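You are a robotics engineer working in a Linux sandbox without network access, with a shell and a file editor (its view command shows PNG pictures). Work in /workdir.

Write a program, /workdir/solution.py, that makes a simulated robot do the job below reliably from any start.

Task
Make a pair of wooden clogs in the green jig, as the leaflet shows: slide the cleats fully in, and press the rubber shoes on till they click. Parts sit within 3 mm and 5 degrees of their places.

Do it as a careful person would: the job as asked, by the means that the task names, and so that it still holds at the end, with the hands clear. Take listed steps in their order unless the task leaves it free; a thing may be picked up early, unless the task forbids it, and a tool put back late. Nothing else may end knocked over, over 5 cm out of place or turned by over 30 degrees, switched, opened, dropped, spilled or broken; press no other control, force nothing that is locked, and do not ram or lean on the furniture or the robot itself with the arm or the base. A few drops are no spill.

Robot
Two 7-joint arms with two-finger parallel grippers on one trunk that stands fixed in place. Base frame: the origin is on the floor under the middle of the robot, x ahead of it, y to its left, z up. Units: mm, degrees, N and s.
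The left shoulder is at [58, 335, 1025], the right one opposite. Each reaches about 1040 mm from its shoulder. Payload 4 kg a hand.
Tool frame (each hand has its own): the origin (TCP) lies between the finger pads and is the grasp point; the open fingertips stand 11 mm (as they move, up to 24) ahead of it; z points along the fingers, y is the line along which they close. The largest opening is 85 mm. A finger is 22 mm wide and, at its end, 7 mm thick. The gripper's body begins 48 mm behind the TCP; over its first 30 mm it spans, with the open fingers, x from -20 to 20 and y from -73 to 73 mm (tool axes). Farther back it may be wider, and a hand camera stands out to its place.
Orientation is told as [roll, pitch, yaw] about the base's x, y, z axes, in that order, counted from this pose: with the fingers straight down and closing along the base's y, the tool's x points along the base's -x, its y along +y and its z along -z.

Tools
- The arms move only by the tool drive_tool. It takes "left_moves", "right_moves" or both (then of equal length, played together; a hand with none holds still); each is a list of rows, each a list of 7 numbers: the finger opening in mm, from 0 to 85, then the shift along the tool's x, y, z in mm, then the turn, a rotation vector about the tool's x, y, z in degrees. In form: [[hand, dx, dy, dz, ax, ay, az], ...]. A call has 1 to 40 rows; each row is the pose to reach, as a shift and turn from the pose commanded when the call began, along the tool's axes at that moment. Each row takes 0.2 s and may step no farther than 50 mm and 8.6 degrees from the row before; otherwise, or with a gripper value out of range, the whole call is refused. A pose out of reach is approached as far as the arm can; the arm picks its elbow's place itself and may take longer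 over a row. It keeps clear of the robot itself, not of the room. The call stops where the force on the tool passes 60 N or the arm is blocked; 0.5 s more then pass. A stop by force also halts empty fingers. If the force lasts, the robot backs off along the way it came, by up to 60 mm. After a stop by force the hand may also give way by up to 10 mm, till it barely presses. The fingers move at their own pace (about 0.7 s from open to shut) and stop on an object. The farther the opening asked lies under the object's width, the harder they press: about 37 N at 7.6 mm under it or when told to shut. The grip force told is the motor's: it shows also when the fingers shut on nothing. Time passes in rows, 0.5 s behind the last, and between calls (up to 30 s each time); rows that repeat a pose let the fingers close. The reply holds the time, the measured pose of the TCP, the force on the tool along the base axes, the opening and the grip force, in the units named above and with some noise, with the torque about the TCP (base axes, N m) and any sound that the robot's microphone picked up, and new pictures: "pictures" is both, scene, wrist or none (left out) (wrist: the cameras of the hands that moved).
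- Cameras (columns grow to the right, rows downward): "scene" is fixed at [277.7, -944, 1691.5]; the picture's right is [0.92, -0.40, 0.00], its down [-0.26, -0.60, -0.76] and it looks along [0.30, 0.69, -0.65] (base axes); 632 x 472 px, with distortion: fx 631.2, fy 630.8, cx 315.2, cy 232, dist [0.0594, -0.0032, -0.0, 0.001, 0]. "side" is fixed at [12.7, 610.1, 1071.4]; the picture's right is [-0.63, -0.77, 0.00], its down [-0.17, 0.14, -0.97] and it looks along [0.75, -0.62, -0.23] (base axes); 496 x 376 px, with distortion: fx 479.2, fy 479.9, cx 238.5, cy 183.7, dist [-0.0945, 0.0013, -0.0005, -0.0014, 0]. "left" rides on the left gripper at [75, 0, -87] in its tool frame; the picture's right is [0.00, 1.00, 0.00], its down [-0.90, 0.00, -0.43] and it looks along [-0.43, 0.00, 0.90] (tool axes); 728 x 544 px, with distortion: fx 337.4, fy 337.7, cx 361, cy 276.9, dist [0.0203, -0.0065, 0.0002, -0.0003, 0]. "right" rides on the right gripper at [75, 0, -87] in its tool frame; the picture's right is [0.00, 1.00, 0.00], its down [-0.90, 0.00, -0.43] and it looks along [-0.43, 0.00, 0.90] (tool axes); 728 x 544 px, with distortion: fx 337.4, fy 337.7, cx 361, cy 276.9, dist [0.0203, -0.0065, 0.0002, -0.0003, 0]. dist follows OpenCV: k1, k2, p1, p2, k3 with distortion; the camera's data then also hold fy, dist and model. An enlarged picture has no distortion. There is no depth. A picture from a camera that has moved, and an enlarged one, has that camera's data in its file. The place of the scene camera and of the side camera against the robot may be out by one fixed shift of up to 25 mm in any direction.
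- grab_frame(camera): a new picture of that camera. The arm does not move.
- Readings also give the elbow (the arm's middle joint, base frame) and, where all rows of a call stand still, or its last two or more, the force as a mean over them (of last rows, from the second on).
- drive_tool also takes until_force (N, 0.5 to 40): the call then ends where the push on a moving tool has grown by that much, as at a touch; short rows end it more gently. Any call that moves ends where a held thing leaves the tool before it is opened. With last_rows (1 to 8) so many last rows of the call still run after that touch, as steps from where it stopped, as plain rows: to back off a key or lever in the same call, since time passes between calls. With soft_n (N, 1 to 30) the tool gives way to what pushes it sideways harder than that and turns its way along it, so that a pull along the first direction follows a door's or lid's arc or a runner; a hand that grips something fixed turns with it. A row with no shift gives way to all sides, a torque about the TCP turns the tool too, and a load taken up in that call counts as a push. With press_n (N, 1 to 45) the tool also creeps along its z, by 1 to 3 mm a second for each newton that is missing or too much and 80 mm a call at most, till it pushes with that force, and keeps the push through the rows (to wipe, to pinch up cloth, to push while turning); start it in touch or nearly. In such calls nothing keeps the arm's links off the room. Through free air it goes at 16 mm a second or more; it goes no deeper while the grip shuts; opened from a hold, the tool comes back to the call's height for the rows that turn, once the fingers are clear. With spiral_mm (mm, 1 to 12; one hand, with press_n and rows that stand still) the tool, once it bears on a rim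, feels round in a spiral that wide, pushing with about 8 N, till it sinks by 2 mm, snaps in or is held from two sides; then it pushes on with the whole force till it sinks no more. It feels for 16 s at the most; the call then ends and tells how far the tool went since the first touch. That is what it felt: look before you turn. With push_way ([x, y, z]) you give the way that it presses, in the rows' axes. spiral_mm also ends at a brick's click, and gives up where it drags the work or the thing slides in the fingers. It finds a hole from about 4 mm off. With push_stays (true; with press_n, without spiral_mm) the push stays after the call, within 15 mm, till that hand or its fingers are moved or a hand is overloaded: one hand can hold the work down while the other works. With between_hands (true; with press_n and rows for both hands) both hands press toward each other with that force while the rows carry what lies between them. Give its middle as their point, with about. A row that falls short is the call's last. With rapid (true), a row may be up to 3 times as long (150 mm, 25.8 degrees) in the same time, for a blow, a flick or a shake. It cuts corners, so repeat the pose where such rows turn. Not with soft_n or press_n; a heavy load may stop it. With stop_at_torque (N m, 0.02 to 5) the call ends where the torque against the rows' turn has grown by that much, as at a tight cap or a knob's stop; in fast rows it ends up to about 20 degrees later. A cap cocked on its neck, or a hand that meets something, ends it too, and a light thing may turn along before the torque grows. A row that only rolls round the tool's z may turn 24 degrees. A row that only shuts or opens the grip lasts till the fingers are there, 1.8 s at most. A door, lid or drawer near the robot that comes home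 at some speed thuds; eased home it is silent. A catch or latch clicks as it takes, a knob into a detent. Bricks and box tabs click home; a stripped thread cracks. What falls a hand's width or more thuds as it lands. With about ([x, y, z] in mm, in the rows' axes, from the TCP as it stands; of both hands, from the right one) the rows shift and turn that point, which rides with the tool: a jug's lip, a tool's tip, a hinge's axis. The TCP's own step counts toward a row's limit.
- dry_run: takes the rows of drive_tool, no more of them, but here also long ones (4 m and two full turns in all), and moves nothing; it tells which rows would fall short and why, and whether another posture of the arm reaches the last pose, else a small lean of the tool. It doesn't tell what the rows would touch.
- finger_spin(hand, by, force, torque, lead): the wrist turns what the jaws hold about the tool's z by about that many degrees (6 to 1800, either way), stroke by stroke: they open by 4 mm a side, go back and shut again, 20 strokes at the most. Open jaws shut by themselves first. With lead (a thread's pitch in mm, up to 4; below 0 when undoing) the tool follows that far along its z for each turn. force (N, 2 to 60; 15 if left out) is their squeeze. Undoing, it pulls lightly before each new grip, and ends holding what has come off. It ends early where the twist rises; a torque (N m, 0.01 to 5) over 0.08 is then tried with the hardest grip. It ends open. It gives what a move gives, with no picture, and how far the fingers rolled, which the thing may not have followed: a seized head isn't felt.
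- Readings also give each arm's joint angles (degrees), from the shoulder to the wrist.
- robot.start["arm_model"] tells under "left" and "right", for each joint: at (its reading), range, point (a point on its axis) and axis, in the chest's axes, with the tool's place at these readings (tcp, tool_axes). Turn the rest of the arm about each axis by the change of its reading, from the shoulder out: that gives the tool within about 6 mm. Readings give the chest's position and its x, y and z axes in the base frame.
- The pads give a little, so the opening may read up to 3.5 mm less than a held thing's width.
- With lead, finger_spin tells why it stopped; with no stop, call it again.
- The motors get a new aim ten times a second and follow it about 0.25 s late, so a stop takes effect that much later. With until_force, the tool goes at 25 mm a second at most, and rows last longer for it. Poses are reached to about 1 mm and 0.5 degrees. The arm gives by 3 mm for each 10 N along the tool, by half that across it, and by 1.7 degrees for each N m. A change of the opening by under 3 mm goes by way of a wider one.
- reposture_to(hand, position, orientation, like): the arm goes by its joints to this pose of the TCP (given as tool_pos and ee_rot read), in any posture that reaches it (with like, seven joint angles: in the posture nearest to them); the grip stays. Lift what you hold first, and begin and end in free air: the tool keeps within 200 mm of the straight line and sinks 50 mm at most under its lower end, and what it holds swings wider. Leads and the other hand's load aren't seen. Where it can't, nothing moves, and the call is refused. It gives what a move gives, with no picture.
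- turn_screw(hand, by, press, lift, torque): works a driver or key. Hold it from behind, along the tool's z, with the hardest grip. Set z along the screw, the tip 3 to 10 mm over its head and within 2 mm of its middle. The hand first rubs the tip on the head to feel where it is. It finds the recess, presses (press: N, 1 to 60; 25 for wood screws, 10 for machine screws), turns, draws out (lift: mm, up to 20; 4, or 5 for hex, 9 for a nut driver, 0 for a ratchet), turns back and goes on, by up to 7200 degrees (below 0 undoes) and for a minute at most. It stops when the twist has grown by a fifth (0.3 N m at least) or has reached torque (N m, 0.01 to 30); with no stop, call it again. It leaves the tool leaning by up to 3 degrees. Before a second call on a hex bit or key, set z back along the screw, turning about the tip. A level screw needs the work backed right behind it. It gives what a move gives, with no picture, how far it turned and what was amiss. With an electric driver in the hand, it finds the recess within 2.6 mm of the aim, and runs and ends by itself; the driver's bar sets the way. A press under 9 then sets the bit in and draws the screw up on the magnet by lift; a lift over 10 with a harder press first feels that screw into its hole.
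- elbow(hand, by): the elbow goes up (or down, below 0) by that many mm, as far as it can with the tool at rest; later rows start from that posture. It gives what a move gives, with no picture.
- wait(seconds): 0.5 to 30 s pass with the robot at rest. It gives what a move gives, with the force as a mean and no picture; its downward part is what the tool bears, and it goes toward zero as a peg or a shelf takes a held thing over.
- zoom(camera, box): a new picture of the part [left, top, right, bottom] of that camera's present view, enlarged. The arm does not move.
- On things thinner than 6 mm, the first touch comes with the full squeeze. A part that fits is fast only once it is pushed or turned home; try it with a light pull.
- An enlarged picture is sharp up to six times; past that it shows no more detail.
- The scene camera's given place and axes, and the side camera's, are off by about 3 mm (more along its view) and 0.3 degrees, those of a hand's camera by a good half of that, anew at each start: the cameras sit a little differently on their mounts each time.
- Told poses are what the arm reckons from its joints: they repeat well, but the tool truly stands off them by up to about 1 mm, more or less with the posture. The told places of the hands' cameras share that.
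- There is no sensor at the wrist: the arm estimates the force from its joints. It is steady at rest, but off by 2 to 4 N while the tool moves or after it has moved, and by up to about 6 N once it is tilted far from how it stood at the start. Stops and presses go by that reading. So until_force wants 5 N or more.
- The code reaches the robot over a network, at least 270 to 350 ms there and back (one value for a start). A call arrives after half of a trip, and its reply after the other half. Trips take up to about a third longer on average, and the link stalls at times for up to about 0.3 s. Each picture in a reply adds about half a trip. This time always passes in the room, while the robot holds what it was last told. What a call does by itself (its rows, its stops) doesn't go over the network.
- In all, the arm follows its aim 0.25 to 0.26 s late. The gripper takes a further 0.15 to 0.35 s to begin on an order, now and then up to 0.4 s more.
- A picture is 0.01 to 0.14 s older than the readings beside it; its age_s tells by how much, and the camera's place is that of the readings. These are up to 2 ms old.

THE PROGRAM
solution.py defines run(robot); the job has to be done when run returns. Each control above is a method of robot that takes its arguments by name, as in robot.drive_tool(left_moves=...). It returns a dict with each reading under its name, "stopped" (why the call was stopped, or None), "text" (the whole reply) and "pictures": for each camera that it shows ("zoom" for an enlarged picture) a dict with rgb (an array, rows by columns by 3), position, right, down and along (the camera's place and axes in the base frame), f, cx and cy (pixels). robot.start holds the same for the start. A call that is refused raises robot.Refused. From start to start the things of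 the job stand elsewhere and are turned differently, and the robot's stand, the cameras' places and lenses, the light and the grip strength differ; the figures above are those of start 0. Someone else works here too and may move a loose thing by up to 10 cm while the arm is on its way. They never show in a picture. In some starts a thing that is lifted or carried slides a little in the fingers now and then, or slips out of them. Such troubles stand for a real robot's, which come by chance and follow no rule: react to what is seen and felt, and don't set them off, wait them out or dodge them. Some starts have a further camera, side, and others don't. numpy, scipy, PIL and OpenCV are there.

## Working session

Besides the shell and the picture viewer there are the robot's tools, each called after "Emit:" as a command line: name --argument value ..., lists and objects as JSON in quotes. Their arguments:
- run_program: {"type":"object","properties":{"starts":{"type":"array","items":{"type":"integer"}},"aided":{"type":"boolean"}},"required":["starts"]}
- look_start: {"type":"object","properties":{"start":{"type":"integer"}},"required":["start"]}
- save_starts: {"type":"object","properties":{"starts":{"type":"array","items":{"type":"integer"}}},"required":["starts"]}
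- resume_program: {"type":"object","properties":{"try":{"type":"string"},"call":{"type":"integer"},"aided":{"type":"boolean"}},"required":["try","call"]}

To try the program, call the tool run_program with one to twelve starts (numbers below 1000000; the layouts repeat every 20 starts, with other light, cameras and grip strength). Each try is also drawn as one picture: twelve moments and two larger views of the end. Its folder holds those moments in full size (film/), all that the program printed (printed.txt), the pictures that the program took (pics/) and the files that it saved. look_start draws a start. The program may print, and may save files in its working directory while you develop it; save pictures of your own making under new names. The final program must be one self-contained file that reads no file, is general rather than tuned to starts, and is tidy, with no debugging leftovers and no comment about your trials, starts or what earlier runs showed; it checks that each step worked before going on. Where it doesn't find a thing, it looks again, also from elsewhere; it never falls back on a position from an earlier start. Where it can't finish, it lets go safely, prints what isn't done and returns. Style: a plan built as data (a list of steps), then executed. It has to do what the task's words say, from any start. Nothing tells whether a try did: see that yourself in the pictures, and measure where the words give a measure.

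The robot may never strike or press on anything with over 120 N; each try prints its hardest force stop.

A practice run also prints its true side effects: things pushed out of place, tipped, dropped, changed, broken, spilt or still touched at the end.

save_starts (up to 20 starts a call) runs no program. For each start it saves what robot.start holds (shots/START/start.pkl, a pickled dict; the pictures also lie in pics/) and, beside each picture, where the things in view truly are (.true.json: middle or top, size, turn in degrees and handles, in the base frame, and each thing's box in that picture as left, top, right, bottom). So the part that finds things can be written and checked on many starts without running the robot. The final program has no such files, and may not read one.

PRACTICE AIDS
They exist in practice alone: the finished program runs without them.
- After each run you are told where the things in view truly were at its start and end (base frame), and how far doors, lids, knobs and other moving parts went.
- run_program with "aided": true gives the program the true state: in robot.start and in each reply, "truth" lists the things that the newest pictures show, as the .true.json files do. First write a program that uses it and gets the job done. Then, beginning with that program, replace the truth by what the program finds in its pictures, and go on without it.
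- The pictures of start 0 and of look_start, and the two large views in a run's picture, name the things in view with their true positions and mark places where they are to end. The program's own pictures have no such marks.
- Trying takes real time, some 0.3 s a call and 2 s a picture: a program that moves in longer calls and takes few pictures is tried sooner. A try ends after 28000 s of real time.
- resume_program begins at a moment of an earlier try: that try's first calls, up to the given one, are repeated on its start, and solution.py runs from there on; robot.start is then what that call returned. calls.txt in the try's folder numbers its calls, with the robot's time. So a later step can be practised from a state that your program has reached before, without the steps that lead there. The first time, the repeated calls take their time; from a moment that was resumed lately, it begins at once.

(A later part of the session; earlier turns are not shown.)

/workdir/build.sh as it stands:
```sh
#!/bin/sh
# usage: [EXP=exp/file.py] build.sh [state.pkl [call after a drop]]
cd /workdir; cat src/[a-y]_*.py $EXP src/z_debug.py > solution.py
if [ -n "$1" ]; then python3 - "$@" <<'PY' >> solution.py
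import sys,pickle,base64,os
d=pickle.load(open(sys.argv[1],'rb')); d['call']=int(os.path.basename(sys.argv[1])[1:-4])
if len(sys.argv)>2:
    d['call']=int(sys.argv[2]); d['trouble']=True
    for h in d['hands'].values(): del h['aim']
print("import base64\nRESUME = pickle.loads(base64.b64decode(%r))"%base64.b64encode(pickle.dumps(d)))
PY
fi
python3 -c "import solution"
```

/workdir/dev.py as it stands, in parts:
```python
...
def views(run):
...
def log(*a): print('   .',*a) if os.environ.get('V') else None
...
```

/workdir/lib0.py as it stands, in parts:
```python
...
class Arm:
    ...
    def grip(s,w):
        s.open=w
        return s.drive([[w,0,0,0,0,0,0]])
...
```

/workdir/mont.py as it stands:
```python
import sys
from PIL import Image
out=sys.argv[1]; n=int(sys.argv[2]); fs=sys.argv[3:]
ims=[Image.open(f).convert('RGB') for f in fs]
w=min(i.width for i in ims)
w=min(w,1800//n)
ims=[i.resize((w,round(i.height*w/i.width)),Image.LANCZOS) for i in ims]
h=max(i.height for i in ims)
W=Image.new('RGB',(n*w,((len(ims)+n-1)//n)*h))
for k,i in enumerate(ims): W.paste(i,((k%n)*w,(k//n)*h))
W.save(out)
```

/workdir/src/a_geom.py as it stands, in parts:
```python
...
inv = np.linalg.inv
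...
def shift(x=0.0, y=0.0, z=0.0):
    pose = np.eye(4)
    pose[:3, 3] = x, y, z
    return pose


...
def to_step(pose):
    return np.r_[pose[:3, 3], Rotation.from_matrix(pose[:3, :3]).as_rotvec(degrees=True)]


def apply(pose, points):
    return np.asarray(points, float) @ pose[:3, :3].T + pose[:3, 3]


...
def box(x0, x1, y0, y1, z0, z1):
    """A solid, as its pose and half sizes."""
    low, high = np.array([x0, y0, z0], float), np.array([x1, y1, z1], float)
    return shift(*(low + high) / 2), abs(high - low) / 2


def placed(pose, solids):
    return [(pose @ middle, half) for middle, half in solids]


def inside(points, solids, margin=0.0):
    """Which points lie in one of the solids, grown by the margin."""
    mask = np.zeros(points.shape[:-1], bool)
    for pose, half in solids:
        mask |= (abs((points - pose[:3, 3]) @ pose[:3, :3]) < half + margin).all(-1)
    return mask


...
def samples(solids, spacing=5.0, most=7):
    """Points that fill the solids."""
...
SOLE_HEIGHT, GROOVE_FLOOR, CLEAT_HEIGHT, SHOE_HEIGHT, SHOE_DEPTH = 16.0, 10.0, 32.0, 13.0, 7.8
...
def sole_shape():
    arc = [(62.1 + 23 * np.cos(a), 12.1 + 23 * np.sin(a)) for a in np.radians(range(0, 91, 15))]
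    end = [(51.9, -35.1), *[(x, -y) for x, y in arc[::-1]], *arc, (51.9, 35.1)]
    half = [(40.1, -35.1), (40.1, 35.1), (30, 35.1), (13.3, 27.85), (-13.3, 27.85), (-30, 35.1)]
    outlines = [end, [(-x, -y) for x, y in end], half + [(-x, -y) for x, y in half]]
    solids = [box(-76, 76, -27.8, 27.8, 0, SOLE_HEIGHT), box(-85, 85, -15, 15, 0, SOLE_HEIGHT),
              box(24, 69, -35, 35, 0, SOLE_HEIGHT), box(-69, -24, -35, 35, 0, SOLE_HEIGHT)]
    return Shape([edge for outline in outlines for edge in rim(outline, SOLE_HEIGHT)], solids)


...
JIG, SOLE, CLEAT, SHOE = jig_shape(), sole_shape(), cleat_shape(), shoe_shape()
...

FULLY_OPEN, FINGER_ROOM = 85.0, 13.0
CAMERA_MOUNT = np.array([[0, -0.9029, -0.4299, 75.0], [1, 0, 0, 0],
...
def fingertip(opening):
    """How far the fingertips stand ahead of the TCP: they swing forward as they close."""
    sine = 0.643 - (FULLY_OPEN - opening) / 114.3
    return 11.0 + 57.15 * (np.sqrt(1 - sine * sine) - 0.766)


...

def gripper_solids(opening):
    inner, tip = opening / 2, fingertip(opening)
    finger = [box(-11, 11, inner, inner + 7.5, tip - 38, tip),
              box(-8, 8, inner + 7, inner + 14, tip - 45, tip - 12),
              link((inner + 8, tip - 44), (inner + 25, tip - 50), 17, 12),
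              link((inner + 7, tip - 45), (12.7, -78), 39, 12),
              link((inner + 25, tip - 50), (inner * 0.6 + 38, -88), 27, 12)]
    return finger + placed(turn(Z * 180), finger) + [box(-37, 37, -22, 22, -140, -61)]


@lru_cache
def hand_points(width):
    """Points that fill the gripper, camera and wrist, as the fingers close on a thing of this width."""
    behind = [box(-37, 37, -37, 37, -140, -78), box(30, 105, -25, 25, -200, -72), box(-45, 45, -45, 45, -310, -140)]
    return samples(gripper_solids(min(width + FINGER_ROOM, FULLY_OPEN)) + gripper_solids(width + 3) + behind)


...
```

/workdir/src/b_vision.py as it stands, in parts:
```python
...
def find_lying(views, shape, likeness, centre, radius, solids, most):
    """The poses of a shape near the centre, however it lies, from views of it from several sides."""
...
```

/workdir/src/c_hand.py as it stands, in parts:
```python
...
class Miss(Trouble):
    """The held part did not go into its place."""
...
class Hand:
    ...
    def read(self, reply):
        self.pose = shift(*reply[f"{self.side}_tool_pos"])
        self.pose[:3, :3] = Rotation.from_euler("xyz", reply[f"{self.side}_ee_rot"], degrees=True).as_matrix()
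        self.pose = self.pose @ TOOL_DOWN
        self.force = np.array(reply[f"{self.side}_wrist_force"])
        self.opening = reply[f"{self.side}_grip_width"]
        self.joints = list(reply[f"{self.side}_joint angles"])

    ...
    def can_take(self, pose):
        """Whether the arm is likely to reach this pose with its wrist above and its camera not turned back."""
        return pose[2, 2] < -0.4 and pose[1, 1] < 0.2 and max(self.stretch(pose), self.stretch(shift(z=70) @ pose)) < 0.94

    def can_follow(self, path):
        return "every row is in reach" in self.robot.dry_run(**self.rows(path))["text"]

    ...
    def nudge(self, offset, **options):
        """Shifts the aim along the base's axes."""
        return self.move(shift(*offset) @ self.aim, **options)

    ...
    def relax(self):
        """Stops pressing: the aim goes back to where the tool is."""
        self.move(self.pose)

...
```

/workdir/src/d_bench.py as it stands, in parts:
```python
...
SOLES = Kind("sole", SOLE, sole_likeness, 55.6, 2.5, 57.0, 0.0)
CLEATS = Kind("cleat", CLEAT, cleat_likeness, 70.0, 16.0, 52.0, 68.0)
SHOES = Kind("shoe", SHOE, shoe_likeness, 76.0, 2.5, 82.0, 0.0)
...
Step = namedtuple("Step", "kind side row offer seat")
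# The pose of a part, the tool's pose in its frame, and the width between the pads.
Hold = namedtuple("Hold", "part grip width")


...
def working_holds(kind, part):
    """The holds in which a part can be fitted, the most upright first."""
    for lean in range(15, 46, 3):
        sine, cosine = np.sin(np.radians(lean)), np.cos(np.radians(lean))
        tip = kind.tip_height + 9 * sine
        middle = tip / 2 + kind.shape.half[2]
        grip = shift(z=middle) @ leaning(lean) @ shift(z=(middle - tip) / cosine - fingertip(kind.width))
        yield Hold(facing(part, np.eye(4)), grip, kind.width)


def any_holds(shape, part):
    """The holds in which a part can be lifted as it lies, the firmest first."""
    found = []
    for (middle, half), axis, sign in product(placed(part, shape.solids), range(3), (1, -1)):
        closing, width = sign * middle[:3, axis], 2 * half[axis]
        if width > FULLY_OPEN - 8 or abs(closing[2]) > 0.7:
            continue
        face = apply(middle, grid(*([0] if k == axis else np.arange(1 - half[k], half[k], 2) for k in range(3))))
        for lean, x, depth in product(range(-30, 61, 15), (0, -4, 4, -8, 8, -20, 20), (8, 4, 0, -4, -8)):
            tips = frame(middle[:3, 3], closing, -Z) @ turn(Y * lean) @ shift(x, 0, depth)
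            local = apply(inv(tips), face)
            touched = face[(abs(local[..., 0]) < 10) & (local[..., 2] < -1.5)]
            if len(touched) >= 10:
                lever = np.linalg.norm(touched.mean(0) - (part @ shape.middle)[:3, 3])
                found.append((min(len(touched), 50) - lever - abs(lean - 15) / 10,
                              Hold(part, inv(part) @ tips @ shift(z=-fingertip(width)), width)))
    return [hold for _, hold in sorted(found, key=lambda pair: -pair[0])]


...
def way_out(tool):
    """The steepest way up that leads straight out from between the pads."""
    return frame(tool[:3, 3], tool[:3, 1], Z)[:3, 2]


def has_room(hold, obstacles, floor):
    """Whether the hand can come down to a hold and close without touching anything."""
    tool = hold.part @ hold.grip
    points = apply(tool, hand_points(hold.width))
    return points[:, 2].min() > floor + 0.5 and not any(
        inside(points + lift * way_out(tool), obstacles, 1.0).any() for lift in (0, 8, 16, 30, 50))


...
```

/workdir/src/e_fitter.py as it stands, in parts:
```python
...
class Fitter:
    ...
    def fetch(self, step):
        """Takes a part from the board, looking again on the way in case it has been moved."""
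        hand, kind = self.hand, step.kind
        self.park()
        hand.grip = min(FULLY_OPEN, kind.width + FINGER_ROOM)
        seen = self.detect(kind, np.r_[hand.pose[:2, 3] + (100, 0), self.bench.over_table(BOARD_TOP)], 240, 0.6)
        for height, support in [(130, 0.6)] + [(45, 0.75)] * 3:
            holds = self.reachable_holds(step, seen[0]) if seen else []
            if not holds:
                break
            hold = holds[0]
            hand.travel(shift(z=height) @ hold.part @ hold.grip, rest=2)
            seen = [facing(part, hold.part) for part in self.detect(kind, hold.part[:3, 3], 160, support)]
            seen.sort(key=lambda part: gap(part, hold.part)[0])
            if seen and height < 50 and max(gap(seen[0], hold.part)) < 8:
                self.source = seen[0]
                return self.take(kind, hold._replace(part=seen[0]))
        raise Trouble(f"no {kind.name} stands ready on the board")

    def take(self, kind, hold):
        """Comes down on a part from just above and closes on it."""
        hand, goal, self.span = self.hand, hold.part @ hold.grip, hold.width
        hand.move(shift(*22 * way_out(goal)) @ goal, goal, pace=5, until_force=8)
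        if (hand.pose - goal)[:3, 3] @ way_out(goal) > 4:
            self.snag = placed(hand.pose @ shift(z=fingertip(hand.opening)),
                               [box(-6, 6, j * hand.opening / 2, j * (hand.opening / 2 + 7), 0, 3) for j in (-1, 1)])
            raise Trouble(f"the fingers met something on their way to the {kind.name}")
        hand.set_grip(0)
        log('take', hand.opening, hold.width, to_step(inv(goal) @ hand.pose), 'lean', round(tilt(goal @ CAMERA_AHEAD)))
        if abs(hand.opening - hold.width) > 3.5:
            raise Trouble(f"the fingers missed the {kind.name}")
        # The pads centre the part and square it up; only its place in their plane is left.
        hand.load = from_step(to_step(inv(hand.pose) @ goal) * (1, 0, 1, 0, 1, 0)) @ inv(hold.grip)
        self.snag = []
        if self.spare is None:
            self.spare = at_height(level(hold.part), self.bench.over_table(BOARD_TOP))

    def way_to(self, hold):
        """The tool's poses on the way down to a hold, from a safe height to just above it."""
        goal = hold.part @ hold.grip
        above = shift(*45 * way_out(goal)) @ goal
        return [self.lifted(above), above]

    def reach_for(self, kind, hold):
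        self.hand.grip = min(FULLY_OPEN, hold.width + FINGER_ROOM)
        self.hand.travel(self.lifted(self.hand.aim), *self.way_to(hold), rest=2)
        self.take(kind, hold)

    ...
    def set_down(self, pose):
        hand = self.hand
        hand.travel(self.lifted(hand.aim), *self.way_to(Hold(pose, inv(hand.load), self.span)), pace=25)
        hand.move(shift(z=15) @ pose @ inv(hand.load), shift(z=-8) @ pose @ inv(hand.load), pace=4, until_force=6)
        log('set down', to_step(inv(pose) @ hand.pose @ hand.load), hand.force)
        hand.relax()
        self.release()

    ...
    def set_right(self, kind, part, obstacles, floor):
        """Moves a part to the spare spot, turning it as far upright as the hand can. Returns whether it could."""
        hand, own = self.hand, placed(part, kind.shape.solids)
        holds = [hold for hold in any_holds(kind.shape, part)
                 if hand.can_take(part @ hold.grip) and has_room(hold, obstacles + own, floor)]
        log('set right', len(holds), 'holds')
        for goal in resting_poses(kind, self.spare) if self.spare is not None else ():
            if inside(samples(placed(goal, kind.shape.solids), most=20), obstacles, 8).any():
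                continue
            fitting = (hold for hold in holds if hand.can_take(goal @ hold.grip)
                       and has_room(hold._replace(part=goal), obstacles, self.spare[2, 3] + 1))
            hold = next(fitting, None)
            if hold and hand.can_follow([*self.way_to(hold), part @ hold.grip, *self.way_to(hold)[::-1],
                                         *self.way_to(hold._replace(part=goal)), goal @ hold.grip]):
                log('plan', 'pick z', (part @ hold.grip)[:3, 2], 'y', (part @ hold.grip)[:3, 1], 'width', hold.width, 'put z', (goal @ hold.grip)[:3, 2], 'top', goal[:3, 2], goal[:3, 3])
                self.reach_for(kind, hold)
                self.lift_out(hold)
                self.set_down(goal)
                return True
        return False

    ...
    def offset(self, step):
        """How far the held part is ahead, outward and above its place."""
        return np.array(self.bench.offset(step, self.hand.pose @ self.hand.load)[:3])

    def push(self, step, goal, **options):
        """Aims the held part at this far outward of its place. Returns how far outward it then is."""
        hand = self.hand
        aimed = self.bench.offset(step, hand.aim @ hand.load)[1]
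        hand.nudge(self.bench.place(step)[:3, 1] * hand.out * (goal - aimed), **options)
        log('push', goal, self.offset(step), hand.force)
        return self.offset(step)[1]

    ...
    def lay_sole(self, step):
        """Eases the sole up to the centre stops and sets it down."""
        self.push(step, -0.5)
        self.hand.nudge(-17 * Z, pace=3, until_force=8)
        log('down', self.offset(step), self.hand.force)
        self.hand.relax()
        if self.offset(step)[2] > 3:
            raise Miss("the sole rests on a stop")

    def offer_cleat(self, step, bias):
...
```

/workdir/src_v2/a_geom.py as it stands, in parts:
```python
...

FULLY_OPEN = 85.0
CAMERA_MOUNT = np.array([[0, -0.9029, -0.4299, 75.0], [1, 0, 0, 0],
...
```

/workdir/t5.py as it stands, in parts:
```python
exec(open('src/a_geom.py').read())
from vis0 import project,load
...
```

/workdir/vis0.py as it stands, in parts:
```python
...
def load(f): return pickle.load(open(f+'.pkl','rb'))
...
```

```bash
cd /workdir && ls runs/019_start110/v*close* | head -3; python3 mont.py /tmp/m.png 2 $(ls runs/019_start110/v*survey* | head -3) $(ls runs/019_start110/v*close* | head -3); sed -n 1,40p dims.py; cat shots/0/pics/000_scene.true.json | head -60
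```

```text
runs/019_start110/v036_07_close.jpg
runs/019_start110/v036_08_close.jpg
runs/019_start110/v036_09_close.jpg
from vis0 import *
from scipy.spatial.transform import Rotation as Rot
from scipy.optimize import least_squares
np.set_printoptions(precision=2,suppress=True,linewidth=200)
Z=np.array([0,0,1.])
def loop(pts,z,r=0,closed=True,bottom=False,n=None):
    E=[];pts=np.array(pts,float)
    for i in range(len(pts)-(not closed)):
        a,b=pts[i],pts[(i+1)%len(pts)];d=(b-a)/np.linalg.norm(b-a);o=np.array([d[1],-d[0],0])
        E.append((np.r_[a,z],np.r_[b,z],o if bottom else Z,o,r))
    return E
def rect(x0,x1,y0,y1): return [(x0,y0),(x1,y0),(x1,y1),(x0,y1)]
def jig(d):
    H,hs,he,hc,gx,sw,si,ei,eo,ey,ew,cw,cy,r,so=d
    E=loop(rect(-105,105,-130,130),H,r)
    for sx in(-1,1):
        E+=loop(rect(sx*gx-cw,sx*gx+cw,-cy,cy),hc,r)
        for sy in(-1,1):
            E+=loop(rect(sx*gx-sw,sx*gx+sw,*sorted([sy*si,sy*so])),hs,r)
            E+=loop(rect(*sorted([sx*ei,sx*eo]),sy*ey-ew,sy*ey+ew),he,r)
    return E
def samples(E,n=8):
    t=np.linspace(.15,.85,n)
    P=np.array([a+(b-a)*k for a,b,*_ in E for k in t]);D=np.repeat([(b-a)/np.linalg.norm(b-a) for a,b,*_ in E],n,0)
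    return P,D,np.repeat([e[2] for e in E],n,0),np.repeat([e[3] for e in E],n,0),np.repeat([e[4] for e in E],n)
def seen(S,R,t,p):
    P,D,N1,N2,r=S;P=P@R.T+t;D=D@R.T;N1=N1@R.T;N2=N2@R.T
    v=p['position']-P;v/=np.linalg.norm(v,axis=1)[:,None]
    f1=(N1*v).sum(1);f2=(N2*v).sum(1)
    m=np.cross(D,v);m/=np.linalg.norm(m,axis=1)[:,None];m*=np.sign((m*(N1+N2)).sum(1))[:,None]
    mid=(N1+N2)/np.linalg.norm(N1+N2,axis=1)[:,None]
    both=(f1>0)&(f2>0)
    Q=P-r[:,None]*(N1+N2)+r[:,None]*np.where(both[:,None],mid,m)
    uv=project(p,Q);T=project(p,Q+.1*D)-uv;T/=np.linalg.norm(T,axis=1)[:,None]
    return uv,np.c_[T[:,1],-T[:,0]],((f1>0)|(f2>0))&~(both&(np.minimum(f1,f2)<.2)),both
def measure(p,uv,n,rng):
    img=p['rgb'].astype(np.float32);s=np.arange(-rng-1,rng+1.01,.25);T=np.c_[-n[:,1],n[:,0]]
    prof=0
    for k in(-1.5,0,1.5):
        q=(uv[:,None]+k*T[:,None]+s[None,:,None]*n[:,None]).astype(np.float32)
{"time_s": 0.0, "things": [{"name": "clog sole", "centre": [737.0, 325.0, 757.0], "size": [70.0, 170.0, 16.0], "yaw": -87.0, "tilt": 0, "foot_top_z": [749.0, 765.0], "box": [249, 144, 314, 176]}, {"name": "dovetailed cleat", "centre": [648.0, 212.0, 765.0], "size": [70.0, 16.0, 32.0], "yaw": -87.0, "tilt": 0, "foot_top_z": [749.0, 781.0], "box": [255, 176, 273, 204]}, {"name": "dovetailed cleat", "centre": [711.0, 216.0, 765.0], "size": [70.0, 16.0, 32.0], "yaw": -87.0, "tilt": 0, "foot_top_z": [749.0, 781.0], "box": [279, 170, 297, 197]}, {"name": "clog sole", "centre": [710.0, -370.0, 757.0], "size": [70.0, 170.0, 16.0], "yaw": -83.0, "tilt": 0, "foot_top_z": [749.0, 765.0], "box": [361, 332, 452, 396]}, {"name": "dovetailed cleat", "centre": [603.0, -274.0, 765.0], "size": [70.0, 16.0, 32.0], "yaw": -83.0, "tilt": 0, "foot_top_z": [749.0, 781.0], "box": [318, 321, 345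, 360]}, {"name": "dovetailed cleat", "centre": [665.0, -266.0, 765.0], "size": [70.0, 16.0, 32.0], "yaw": -83.0, "tilt": 0, "foot_top_z": [749.0, 781.0], "box": [346, 309, 373, 346]}, {"name": "rubber shoe", "centre": [774.0, 219.0, 755.0], "size": [76.0, 22.0, 13.0], "yaw": -87.0, "tilt": 0, "foot_top_z": [749.0, 762.0], "box": [301, 168, 322, 190]}, {"name": "rubber shoe", "centre": [837.0, 223.0, 755.0], "size": [76.0, 22.0, 13.0], "yaw": -87.0, "tilt": 0, "foot_top_z": [749.0, 762.0], "box": [323, 162, 344, 184]}, {"name": "rubber shoe", "centre": [728.0, -259.0, 755.0], "size": [76.0, 22.0, 13.0], "yaw": -83.0, "tilt": 0, "foot_top_z": [749.0, 762.0], "box": [371, 301, 403, 335]}, {"name": "rubber shoe", "centre": [791.0, -251.0, 755.0], "size": [76.0, 22.0, 13.0], "yaw": -83.0, "tilt": 0, "foot_top_z": [749.0, 762.0], "box": [397, 290, 429, 322]}, {"name": "parts board", "centre": [740.0, 267.0, 744.0], "size": [210.0, 270.0, 9.0], "yaw": -87.0, "tilt": 0, "foot_top_z": [740.0, 749.0], "box": [227, 141, 358, 215]}, {"name": "clog jig", "centre": [707.0, -20.0, 763.0], "size": [260.0, 210.0, 46.0], "yaw": -90.0, "tilt": 0, "foot_top_z": [740.0, 786.0], "box": [261, 198, 397, 303]}, {"name": "parts board", "centre": [703.0, -312.0, 744.0], "size": [210.0, 270.0, 9.0], "yaw": -83.0, "tilt": 0, "foot_top_z": [740.0, 749.0], "box": [298, 284, 482, 422]}]}
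```

View /tmp/m.png

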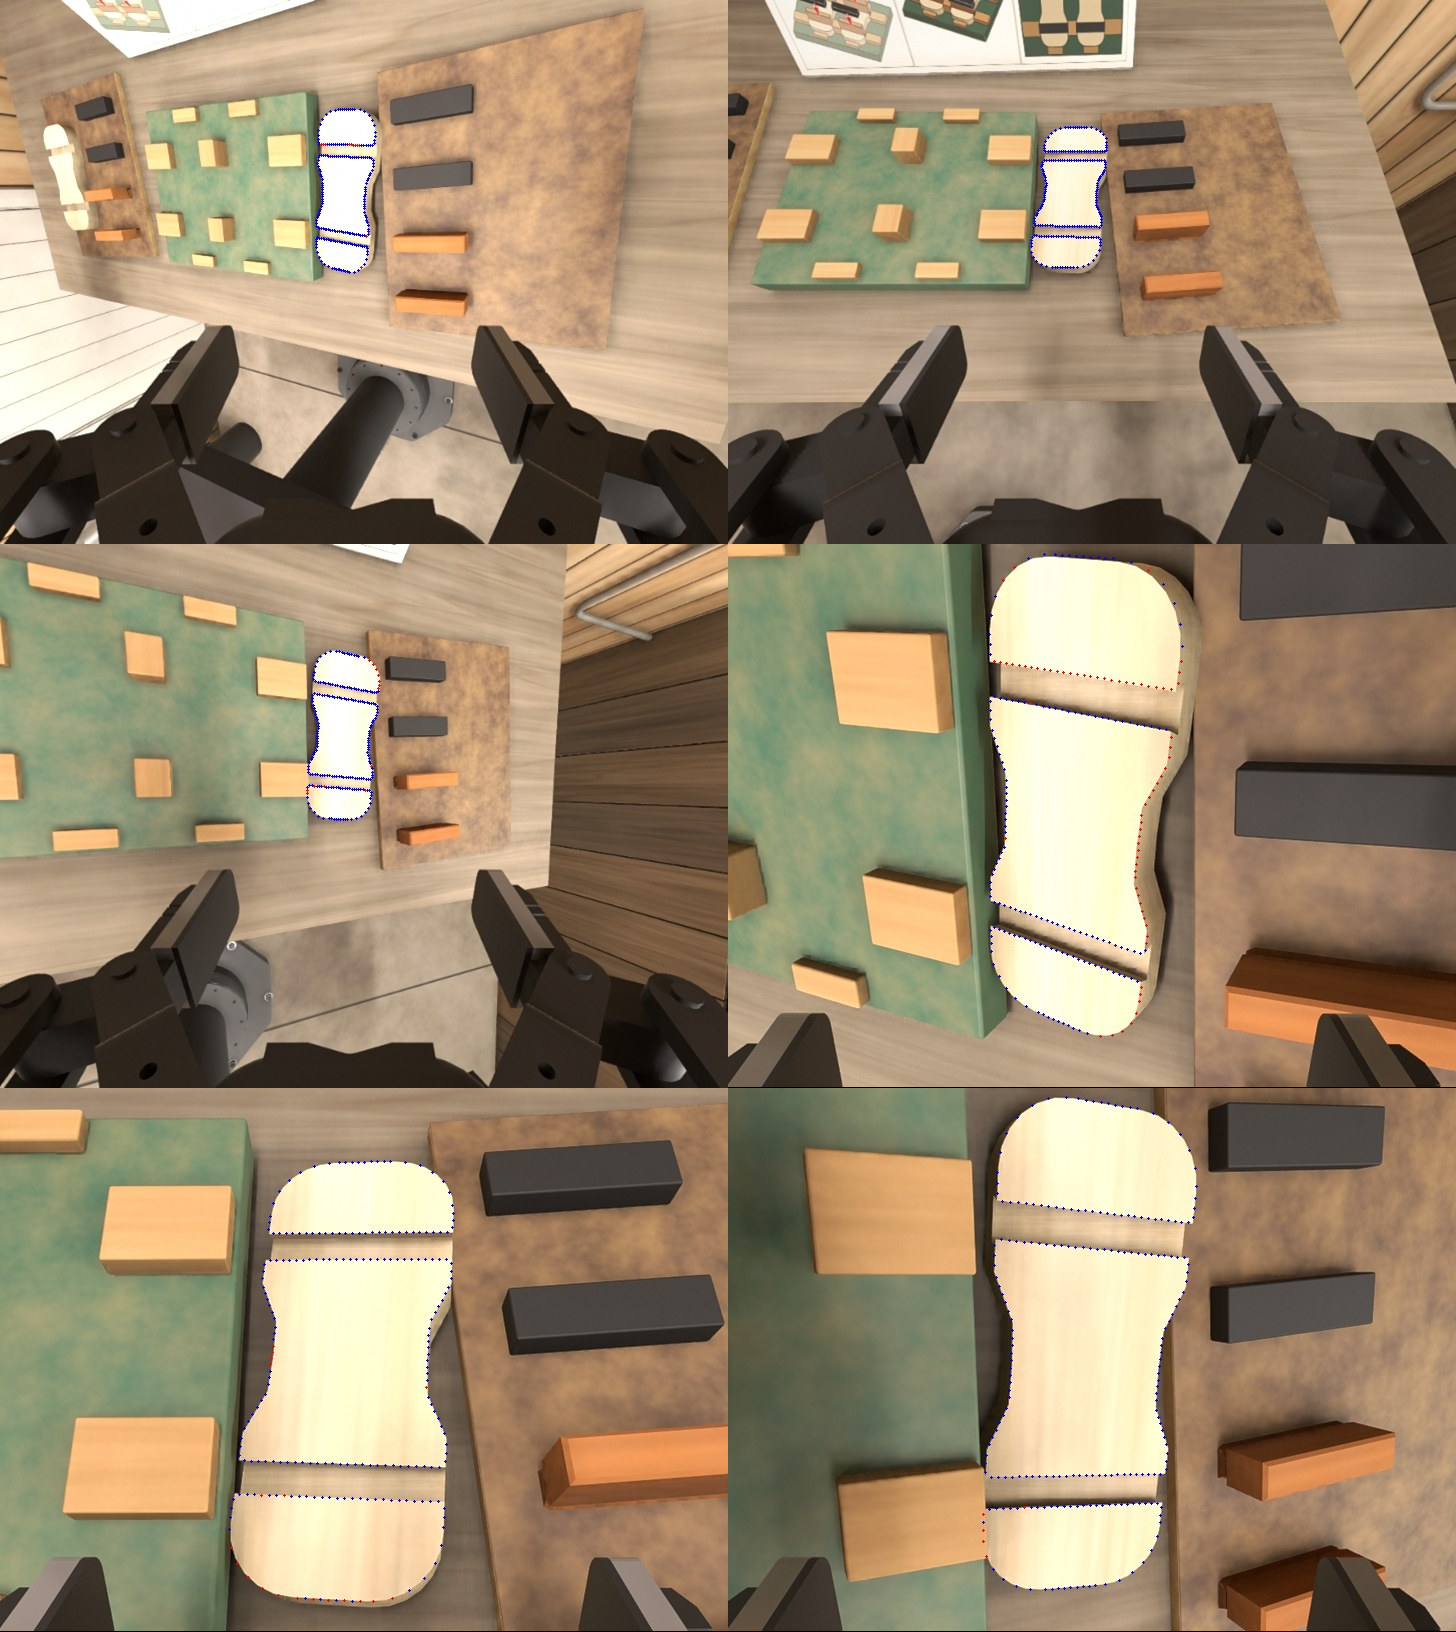

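```bash
cd /workdir && for r in runs/01[4-9]*; do grep -n -E "^\[[0-9]+\] down" $r/printed.txt | while IFS= read -r l; do n=$(echo "$l" | sed -E 's/.*\[([0-9]+)\] down.*/\1/'); t=$(grep -E "^$n " $r/trace.txt); g=$(echo "$t" | grep -E "\] 5[5-7]\.[0-9] "); if [ -n "$g" ]; then p=$(grep -E "^$((n-1)) " $r/trace.txt | sed -E 's/.* F /F /' | cut -c1-48); echo "$r $(echo $l | cut -d' ' -f3- | cut -c1-30) | $(echo $t | cut -d' ' -f3) $(echo $t | sed -E 's/.* F /F /' | cut -c1-50) | before $p"; fi; done; done
```

```text
runs/014_start100 [ 0.13 -0.3 1.46] [ 1. -2.5 -0 | right F [1.0, -2.5, -0.2] M [0.48, 0.05, 0.18] 56.0 38.5 | before F [1.6, -1.7, 0.0] M [0.35, 0.27, 0.05] 56.0 38.
runs/014_start100 [ 0.59 -0.5 1.17] [-0.9 0.6 1. | left F [-0.9, 0.6, 1.3] M [-0.14, -0.28, -0.14] 56.0 38 | before F [-0.6, 0.5, -1.3] M [0.02, -0.29, -0.06] 56.0 
runs/015_start104 [ 0.25 -0.33 0.92] [-3. 1.5 3. | right F [-3.0, 1.5, 3.0] M [-0.29, -0.07, 0.02] 56.1 23. | before F [0.1, 2.5, -3.5] M [-0.35, -0.02, -0.12] 56.1 
runs/015_start104 [ 0.34 -0.48 0.61] [-1.5 1.8 0 | left F [-1.5, 1.8, 0.2] M [-0.13, -0.26, -0.07] 56.1 23 | before F [-2.5, 1.2, -0.3] M [-0.1, -0.26, 0.0] 56.1 23
runs/015_start105 [ 0.43 -0.67 4.48] [ 0.3 -1.3  | right F [0.3, -1.3, 0.9] M [0.1, 0.17, 0.04] 56.0 36.2 [ | before F [0.7, -0.9, -0.6] M [0.08, 0.16, -0.13] 56.0 3
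runs/015_start105 [ 0.42 -0.17 1.8 ] [ 0.1 -0.2  | right F [0.1, -0.2, 0.2] M [0.09, -0.13, -0.03] 56.0 36. | before F [0.2, -0.3, -0.7] M [0.0, -0.12, -0.06] 56.0 3
runs/015_start105 [ 0.39 -0.6 0.28] [ 0.2 -0.8 2 | left F [0.2, -0.8, 2.8] M [0.37, -0.08, -0.05] 56.0 35. | before F [1.7, 0.8, -4.1] M [0.02, -0.1, 0.17] 56.0 36.
runs/015_start106 [ 0.12 -0.14 1.1 ] [-3.3 0.2 6 | right F [-3.3, 0.2, 6.5] M [-0.38, -0.11, -0.27] 56.1 36 | before F [-0.2, 0.2, -1.5] M [-0.15, 0.0, -0.3] 56.1 36
runs/015_start106 [-0.14 -0.73 1.03] [-0.1 -1.5  | left F [-0.1, -1.5, 3.7] M [0.16, 0.36, 0.05] 56.1 36.7 | before F [-0.9, -1.1, -1.6] M [0.16, -0.14, -0.14] 56.1
runs/015_start107 [ 0.54 -0.49 1.33] [-1.3 0.4 1 | right F [-1.3, 0.4, 1.1] M [-0.1, -0.14, -0.05] 56.1 31. | before F [-0.9, -1.9, -1.1] M [0.29, -0.25, 0.02] 56.1 
runs/015_start107 [ 0.04 -0.36 1.01] [-0.6 0.4 5 | left F [-0.6, 0.4, 5.7] M [0.1, 0.45, -0.03] 56.1 31.5  | before F [-0.6, 1.8, 0.9] M [-0.18, 0.22, -0.09] 56.1 3
runs/015_start108 [ 0.63 -0.02 0.49] [-2.2 -1.3  | right F [-2.2, -1.3, 3.3] M [0.17, -0.31, 0.12] 55.9 38. | before F [1.3, 0.9, -1.2] M [-0.06, 0.11, -0.1] 55.9 38
runs/015_start108 [ 0.25 -0.32 0.9 ] [-2.4 0. 6. | left F [-2.4, 0.0, 6.2] M [0.32, 0.19, 0.08] 55.9 38.3  | before F [1.3, 0.5, 2.0] M [0.06, 0.33, -0.03] 55.9 38.
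runs/015_start109 [ 0.44 -0.6 4.15] [ 0. -0.8 1. | right F [0.0, -0.8, 1.8] M [-0.05, 0.1, 0.0] 55.9 32.3 [ | before F [0.4, -2.6, 0.5] M [0.34, 0.12, -0.07] 55.9 31
runs/015_start109 [ 1.17 -0.77 5.03] [-0.5 -1.5  | right F [-0.5, -1.5, 2.6] M [0.06, 0.05, -0.06] 55.9 32. | before F [1.2, -2.0, 1.3] M [0.25, 0.3, -0.05] 55.9 31.
runs/015_start109 [-0.58 -0.29 0.87] [-0.6 -1. 6 | right F [-0.6, -1.0, 6.3] M [-0.1, 0.3, -0.13] 55.9 31.5 | before F [0.5, -1.1, 0.7] M [-0.1, 0.12, -0.13] 55.9 31
runs/015_start109 [ 0.96 -0.36 1.86] [ 0. -0.2 1 | left F [0.0, -0.2, 1.1] M [0.11, -0.1, 0.12] 55.9 31.4  | before F [-0.2, 0.7, -0.6] M [-0.16, -0.22, 0.17] 55.9 
runs/018_start110 [ 0.38 -0.66 0.6 ] [-2.5 -1.4  | right F [-2.5, -1.4, 5.5] M [0.04, -0.01, 0.12] 56.0 22. | before F [-0.9, -1.2, -0.5] M [0.23, -0.13, 0.14] 56.0 
runs/018_start110 [ 0.73 -0.17 0.85] [-1.1 0.2 4 | left F [-1.1, 0.2, 4.0] M [0.2, 0.17, -0.13] 56.0 22.8  | before F [0.9, 0.5, -1.2] M [0.05, 0.04, -0.05] 56.0 22
runs/018_start111 [ 0.18 -0.63 0.78] [-1.2 -0.9  | right F [-1.2, -0.9, 4.2] M [-0.1, 0.27, 0.1] 56.2 30.6  | before F [-0.5, 0.6, -2.3] M [-0.17, -0.16, 0.01] 56.2 
runs/018_start111 [-0.2 -0.09 0.83] [-0.7 1.1 4. | left F [-0.7, 1.1, 4.1] M [-0.11, 0.08, 0.17] 56.2 31.1 | before F [-0.5, -0.1, 0.0] M [0.09, 0.06, 0.17] 56.2 30
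runs/019_start111 [-0.05 -0.09 4.93] [ 0.1 -0.7  | right F [0.1, -0.7, -0.9] M [-0.12, 0.16, 0.14] 56.2 30. | before F [-0.5, 0.1, -2.2] M [-0.1, -0.15, 0.16] 56.2 3
runs/019_start111 [ 0.98 -0.63 4.62] [-2.2 0.2 0 | right F [-2.2, 0.2, 0.4] M [-0.17, -0.22, 0.24] 56.2 30. | before F [-0.6, -0.2, -0.5] M [0.07, -0.11, 0.16] 56.2 
runs/019_start111 [-0.01 -0.81 4.39] [ 0.1 0.1 - | right F [0.1, 0.1, -0.7] M [0.01, -0.15, 0.07] 56.2 30.7 | before F [0.1, 0.6, -1.6] M [-0.11, -0.06, 0.06] 56.2 3
runs/019_start111 [ 0.02 -0.44 0.88] [-0.3 -1.2  | right F [-0.3, -1.2, -1.2] M [0.06, -0.13, 0.19] 56.2 30 | before F [-0.4, 0.7, -1.5] M [-0.18, -0.01, 0.01] 56.2 
runs/019_start111 [ 0.19 -0.05 0.85] [-1.7 -0.5  | left F [-1.7, -0.5, 4.8] M [0.04, 0.1, 0.11] 56.2 30.6  | before F [1.2, 0.0, -0.4] M [-0.1, 0.19, 0.12] 56.2 30.
```

```bash
cd /workdir && cp -r src src_v3 && python3 - <<'E'
import re
def sub(f,a,b,n=1):
    s=open(f).read(); assert s.count(a)>=1,(f,a); 
    if n==1: assert s.count(a)==1,(f,a,s.count(a))
    open(f,'w').write(s.replace(a,b))
A,D,E_='src/a_geom.py','src/d_bench.py','src/e_fitter.py'
sub(A,'''    solids = [box(-76, 76, -27.8, 27.8, 0, SOLE_HEIGHT), box(-85, 85, -15, 15, 0, SOLE_HEIGHT),
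              box(24, 69, -35, 35, 0, SOLE_HEIGHT), box(-69, -24, -35, 35, 0, SOLE_HEIGHT)]
''','''    pieces = [(24, 40.1, 35, SOLE_HEIGHT), (40.1, 51.9, 35, GROOVE_FLOOR),
              (51.9, 69, 35, SOLE_HEIGHT), (69, 78, 29, SOLE_HEIGHT), (78, 85, 20, SOLE_HEIGHT)]
    solids = [box(-40.1, 40.1, -27.8, 27.8, 0, SOLE_HEIGHT)]
    solids += [box(i * x0, i * x1, -y, y, 0, z) for x0, x1, y, z in pieces for i in (-1, 1)]
''')
sub(A,'FULLY_OPEN, FINGER_ROOM = 85.0, 13.0','FULLY_OPEN = 85.0')
sub(A,'''def hand_points(width):
    """Points that fill the gripper, camera and wrist, as the fingers close on a thing of this width."""''','''def hand_points(opening, width):
    """Points that fill the gripper, camera and wrist, as the fingers close from an opening to a width."""''')
sub(A,'gripper_solids(min(width + FINGER_ROOM, FULLY_OPEN))','gripper_solids(opening)')
sub(D,'''# The pose of a part, the tool's pose in its frame, and the width between the pads.
Hold = namedtuple("Hold", "part grip width")
''','''

class Hold(namedtuple("Hold", "part grip width opening")):
    """A part's pose, the tool's pose in its frame, its width between the pads, and their opening on the way."""

    @property
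    def tool(self):
        return self.part @ self.grip


def openings(width):
    """The fingers' opening for taking a thing of this width, and a tighter one for where room is short."""
    return sorted({min(width + room, FULLY_OPEN) for room in (13, 6)}, reverse=True)
''')
sub(D,'''    for lean in range(15, 46, 3):
''','''    for opening, lean in product(openings(kind.width), range(15, 46, 3)):
''')
sub(D,'grip, kind.width)','grip, kind.width, opening)')
sub(D,'width > FULLY_OPEN - 8','width > FULLY_OPEN - 4')
sub(D,'''                found.append((min(len(touched), 50) - lever - abs(lean - 15) / 10,
                              Hold(part, inv(part) @ tips @ shift(z=-fingertip(width)), width)))
''','''                grip = inv(part) @ tips @ shift(z=-fingertip(width))
                found += [(min(len(touched), 50) - lever - abs(lean - 15) / 10 + 2 * (opening - width),
                           Hold(part, grip, width, opening)) for opening in openings(width)]
''')
sub(D,'''    tool = hold.part @ hold.grip
    points = apply(tool, hand_points(hold.width))
    return points[:, 2].min() > floor + 0.5 and not any(
        inside(points + lift * way_out(tool), obstacles, 1.0).any() for lift in (0, 8, 16, 30, 50))
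''','''    points = apply(hold.tool, hand_points(hold.opening, hold.width))
    return points[:, 2].min() > floor + 0.5 and not any(
        inside(points + lift * way_out(hold.tool), [solid], 1.0).any()
        for lift in (0, 8, 16, 30, 50) for solid in obstacles)
''')
sub(E_,'hand.grip = min(FULLY_OPEN, kind.width + FINGER_ROOM)','hand.grip = openings(kind.width)[0]')
sub(E_,'shift(z=height) @ hold.part @ hold.grip','shift(z=height) @ hold.tool')
sub(E_,'self.hand, hold.part @ hold.grip, hold.width','self.hand, hold.tool, hold.width')
sub(E_,'''    def way_to(self, hold):
        """The tool's poses on the way down to a hold, from a safe height to just above it."""
        goal = hold.part @ hold.grip
        above = shift(*45 * way_out(goal)) @ goal
''','''    def way_to(self, tool):
        """The poses on the way down to a pose of the tool, from a safe height to just above it."""
        above = shift(*45 * way_out(tool)) @ tool
''')
sub(E_,'self.hand.grip = min(FULLY_OPEN, hold.width + FINGER_ROOM)','self.hand.grip = hold.opening')
sub(E_,'self.way_to(Hold(pose, inv(hand.load), self.span))','self.way_to(pose @ inv(hand.load))')
sub(E_,'''            if hold and hand.can_follow([*self.way_to(hold), part @ hold.grip, *self.way_to(hold)[::-1],
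                                         *self.way_to(hold._replace(part=goal)), goal @ hold.grip]):
''','''            if hold and hand.can_follow([*self.way_to(hold), hold.tool, *self.way_to(hold)[::-1],
                                         *self.way_to(goal @ hold.grip), goal @ hold.grip]):
''')
sub(E_,'self.way_to(hold)','self.way_to(hold.tool)',0)
sub(E_,'if hand.can_take(part @ hold.grip) and has_room(hold, obstacles + own, floor)]','if hand.can_take(hold.tool) and has_room(hold, own + obstacles, floor)]')
sub(E_,"'width', hold.width,","'width', hold.width, hold.opening,")
sub(E_,'''        """Eases the sole up to the centre stops and sets it down."""
        self.push(step, -0.5)
        self.hand.nudge(-17 * Z, pace=3, until_force=8)
        log('down', self.offset(step), self.hand.force)
        self.hand.relax()
        if self.offset(step)[2] > 3:
            raise Miss("the sole rests on a stop")
''','''        """Eases the sole up to the centre stops and sets it down. An end that catches is shuffled off its stop."""
        hand = self.hand
        self.push(step, -0.5)
        for ahead in (0, -2, 4):
            if ahead:
                hand.nudge(ahead * self.bench.jig[:3, 0], pace=1)
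            hand.nudge(-(self.offset(step)[2] + 3) * Z, pace=3, until_force=8)
            log('down', self.offset(step), hand.force)
            hand.relax()
            if self.offset(step)[2] < 3:
                return
        raise Miss("the sole rests on a stop")
''')
E
grep -n "FINGER_ROOM" src/*.py
cat > t17.py <<'E'
from dev import *
import time
vs=views('019_start110'); V=[vs[k] for k in (32,34,36)]
J=V[0].d['jig']; solids=placed(J,JIG.solids)
p=find_lying(V,SOLE,sole_likeness,np.array([704,-194,J[2,3]]),100,solids,1)[0]
print(to_step(p))
W=[vs[k] for k in (26,28,30)]
for k in (CLEATS,SHOES):
    for q in find_lying(W,k.shape,k.likeness,apply(J,(0,-190,0)),220,solids,3): solids+=placed(q,k.shape.solids)
print(len(solids))
floor=samples(placed(p,SOLE.solids))[:,2].min()
print([ (h.opening) for h in working_holds(SOLES,p) if has_room(h,solids,floor)])
t=time.time(); H=any_holds(SOLE,p); print(len(H),time.time()-t)
H=[h for h in H if h.tool[1,1]<0.2 and has_room(h,placed(p,SOLE.solids)+solids,floor)]; print(len(H),time.time()-t)
for h in H[:40]: print(h.width,h.opening,h.grip[:3,3],h.tool[:3,2])
E
python3 t17.py
```

```text
[ 704.55 -194.05  744.8    -1.2     9.28  175.43]
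15
[]
12322 1.075723648071289
18 8.05280089378357
80.2 85.0 [ 0.   -2.64 24.69] [-0.   -0.26 -0.97]
80.2 85.0 [ 0.    5.75 24.39] [ 0.02 -0.   -1.  ]
80.2 85.0 [ 0.    5.75 24.39] [ 0.02 -0.   -1.  ]
80.2 85.0 [-0.    1.77 24.81] [ 0.02 -0.   -1.  ]
80.2 85.0 [-0.    1.77 24.81] [ 0.02 -0.   -1.  ]
80.2 85.0 [-0.    9.73 23.97] [ 0.02 -0.   -1.  ]
80.2 85.0 [-0.    9.73 23.97] [ 0.02 -0.   -1.  ]
55.6 61.6 [-0.42  0.   31.95] [-0.01 -0.1  -0.99]
80.2 85.0 [ 0.   -2.64 24.69] [-0.   -0.26 -0.97]
80.2 85.0 [ 0.    1.31 25.32] [-0.   -0.26 -0.97]
55.6 61.6 [ 3.58 -0.   32.02] [-0.01 -0.1  -0.99]
55.6 61.6 [-4.42  0.   31.87] [-0.01 -0.1  -0.99]
80.2 85.0 [-0.   -2.21 25.23] [ 0.02 -0.   -1.  ]
80.2 85.0 [-0.   -2.21 25.23] [ 0.02 -0.   -1.  ]
55.6 61.6 [ 7.57 -0.   32.09] [-0.01 -0.1  -0.99]
80.2 85.0 [ 0.    1.31 25.32] [-0.   -0.26 -0.97]
55.6 61.6 [-8.42  0.   31.8 ] [-0.01 -0.1  -0.99]
58.0 64.0 [-81.77   0.    23.29] [-0.01 -0.1  -0.99]
```

```bash
cd /workdir && ./build.sh runs/019_start110/s014.pkl 24 && sed -n 20,27p runs/019_start110/calls.txt | cut -c1-120
```

```text
20 44.6 s drive_tool
21 46.6 s drive_tool
22 50.2 s drive_tool
23 51.9 s drive_tool
24 53.4 s drive_tool
25 57.0 s drive_tool
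26 57.4 s grab_frame
27 61.5 s drive_tool
```

Emit:
resume_program --try "019_start110" --call 24 --aided true

```text
start 110: the program ran to its end; ended at 632 s after 160 calls; force stops 0; side effects: none; picture: runs/020_start110/film.png
truly, at the start (base frame, mm): clog sole middle [724.0, 337.0, 757.0], turned -85.0 degrees; dovetailed cleat middle [638.0, 222.0, 765.0], turned -85.0 degrees; dovetailed cleat middle [700.0, 227.0, 765.0], turned -85.0 degrees; clog sole middle [702.0, -398.0, 757.0], turned -86.0 degrees; dovetailed cleat middle [599.0, -297.0, 765.0], turned -86.0 degrees; dovetailed cleat middle [662.0, -292.0, 765.0], turned -86.0 degrees; rubber shoe middle [763.0, 232.0, 755.0], turned -85.0 degrees; rubber shoe middle [826.0, 237.0, 755.0], turned -85.0 degrees; rubber shoe middle [725.0, -288.0, 755.0], turned -86.0 degrees; rubber shoe middle [787.0, -283.0, 755.0], turned -86.0 degrees; parts board middle [728.0, 279.0, 744.0], turned -85.0 degrees
truly, at the end (base frame, mm): clog sole middle [724.0, 337.0, 757.0], turned -85.0 degrees; dovetailed cleat middle [638.0, 222.0, 765.0], turned -85.0 degrees; dovetailed cleat middle [700.0, 227.0, 765.0], turned -85.0 degrees; clog sole middle [705.0, -192.0, 753.0], turned -94.0 degrees; dovetailed cleat middle [599.0, -297.0, 765.0], turned -86.0 degrees; dovetailed cleat middle [662.0, -292.0, 765.0], turned -86.0 degrees; rubber shoe middle [763.0, 232.0, 755.0], turned -85.0 degrees; rubber shoe middle [826.0, 237.0, 755.0], turned -85.0 degrees; rubber shoe middle [725.0, -288.0, 755.0], turned -86.0 degrees; rubber shoe middle [787.0, -283.0, 755.0], turned -86.0 degrees; parts board middle [697.0, -340.0, 744.0], turned -86.0 degrees; parts board middle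 [728.0, 279.0, 744.0], turned -85.0 degrees; clog jig middle [707.0, -20.0, 763.0], turned -90.0 degrees
-192.25  752.32] top [-0.01  0.1   0.99] 1.0 650 646 False True
[163]   lying [ 690.1  -186.23  786.26] top [ 0.58  0.42 -0.7 ] 0.18 108 -56 False True
[169]   lying [ 902.44 -216.55  791.12] top [-0.53  0.01 -0.85] 0.09 147 -111 False False
[169]   lying [ 946.53 -178.    784.32] top [-0.47 -0.41 -0.78] 0.28 112 -52 False True
[171] repo time_s: 587.1 | left_tool_pos: [582.2, 270.1, 992.7] | left_ee_rot: [0.1, 24.9, -179.9] | left_wrist_force: [0.2, 0.3, -0.5] | left_moment: [0.04, 0.05, -0.2] | left_grip_width: 85.1 | left_finger_for 587.1
[171] reposture [-37.5, 26.3, -56.9, 101.7, 40.0, 43.9, -36.7] (np.float64(0.27770267196621423), np.float64(0.2989659205826303))
[171] retrieve [ 705.08 -193.09  744.36   -1.27    9.2   175.48] 6 0 floor 739.5
[171] set right 12 holds
right sole: no sole is in sight that the hand can take
[171] TROUBLE no sole is in sight that the hand can take
[177]   jig [707.38 -21.24 739.31  -0.06  -0.17   0.04] 0.98 469
[177]   lying [ 599.04 -297.76  764.33] top [ 0. -0. -1.] 0.93 414 372 False True
[177]   lying [ 661.65 -292.97  764.81] top [ 0.  0. -1.] 0.97 369 351 False True
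[177]   lying [ 599.04 -297.76  764.33] top [ 0. -0. -1.] 0.94 414 376 True True
[177]   lying [ 786.59 -283.47  757.48] top [ 0.03  0.   -1.  ] 0.95 468 440 False True
[177]   lying [ 724.34 -288.22  757.11] top [ 0.04  0.   -1.  ] 0.93 426 358 False True
[177]   lying [ 786.59 -283.47  757.48] top [ 0.03  0.   -1.  ] 0.95 468 440 True True
[177]   lying [ 705.16 -193.18  753.6 ] top [-0.01  0.1   1.  ] 1.0 651 647 False True
[177]   lying [886.77 -46.29 784.85] top [-0.87 -0.05 -0.49] 0.62 418 92 False True
[177]   lying [893.62 -15.64 783.07] top [0.88 0.09 0.46] 0.62 91 29 False True
[177]   lying [ 867.98 -221.39  790.36] top [0.88 0.06 0.48] 0.55 105 19 False True
[177]   lying [ 698.45 -192.37  793.02] top [ 0.34  0.38 -0.86] 0.34 136 -48 False True
[183]   lying [ 704.69 -193.09  752.9 ] top [-0.01  0.11  0.99] 1.0 650 648 False True
[183]   lying [ 690.49 -185.31  779.94] top [ 0.77  0.2  -0.6 ] 0.11 93 -61 True True
[184] retrieve [ 704.78 -193.96  744.95   -1.35    9.6   175.45] 6 0 floor 739.8
[184] set right 12 holds
right sole: no sole is in sight that the hand can take
[184] TROUBLE no sole is in sight that the hand can take
Giving up: no sole is in sight that the hand can take
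Not done: right sole, left sole, left near cleat, left far cleat, right near cleat, right far cleat, right near shoe, right far shoe, left near shoe, left far shoe
```

```bash
cd /workdir && python3 - <<'E'
import pickle,numpy as np
d=pickle.load(open('runs/019_start110/s014.pkl','rb'))
p=np.eye(4); p[:3,3]=702,-398,748.4; a=np.radians(4); p[:2,:2]=[[np.cos(a),-np.sin(a)],[np.sin(a),np.cos(a)]]
d['fitters']['right']['spare']=p
import os; os.makedirs('/tmp/st',exist_ok=True); pickle.dump(d,open('/tmp/st/s014.pkl','wb'))
E
./build.sh /tmp/st/s014.pkl 24
```

```text
(no output)
```

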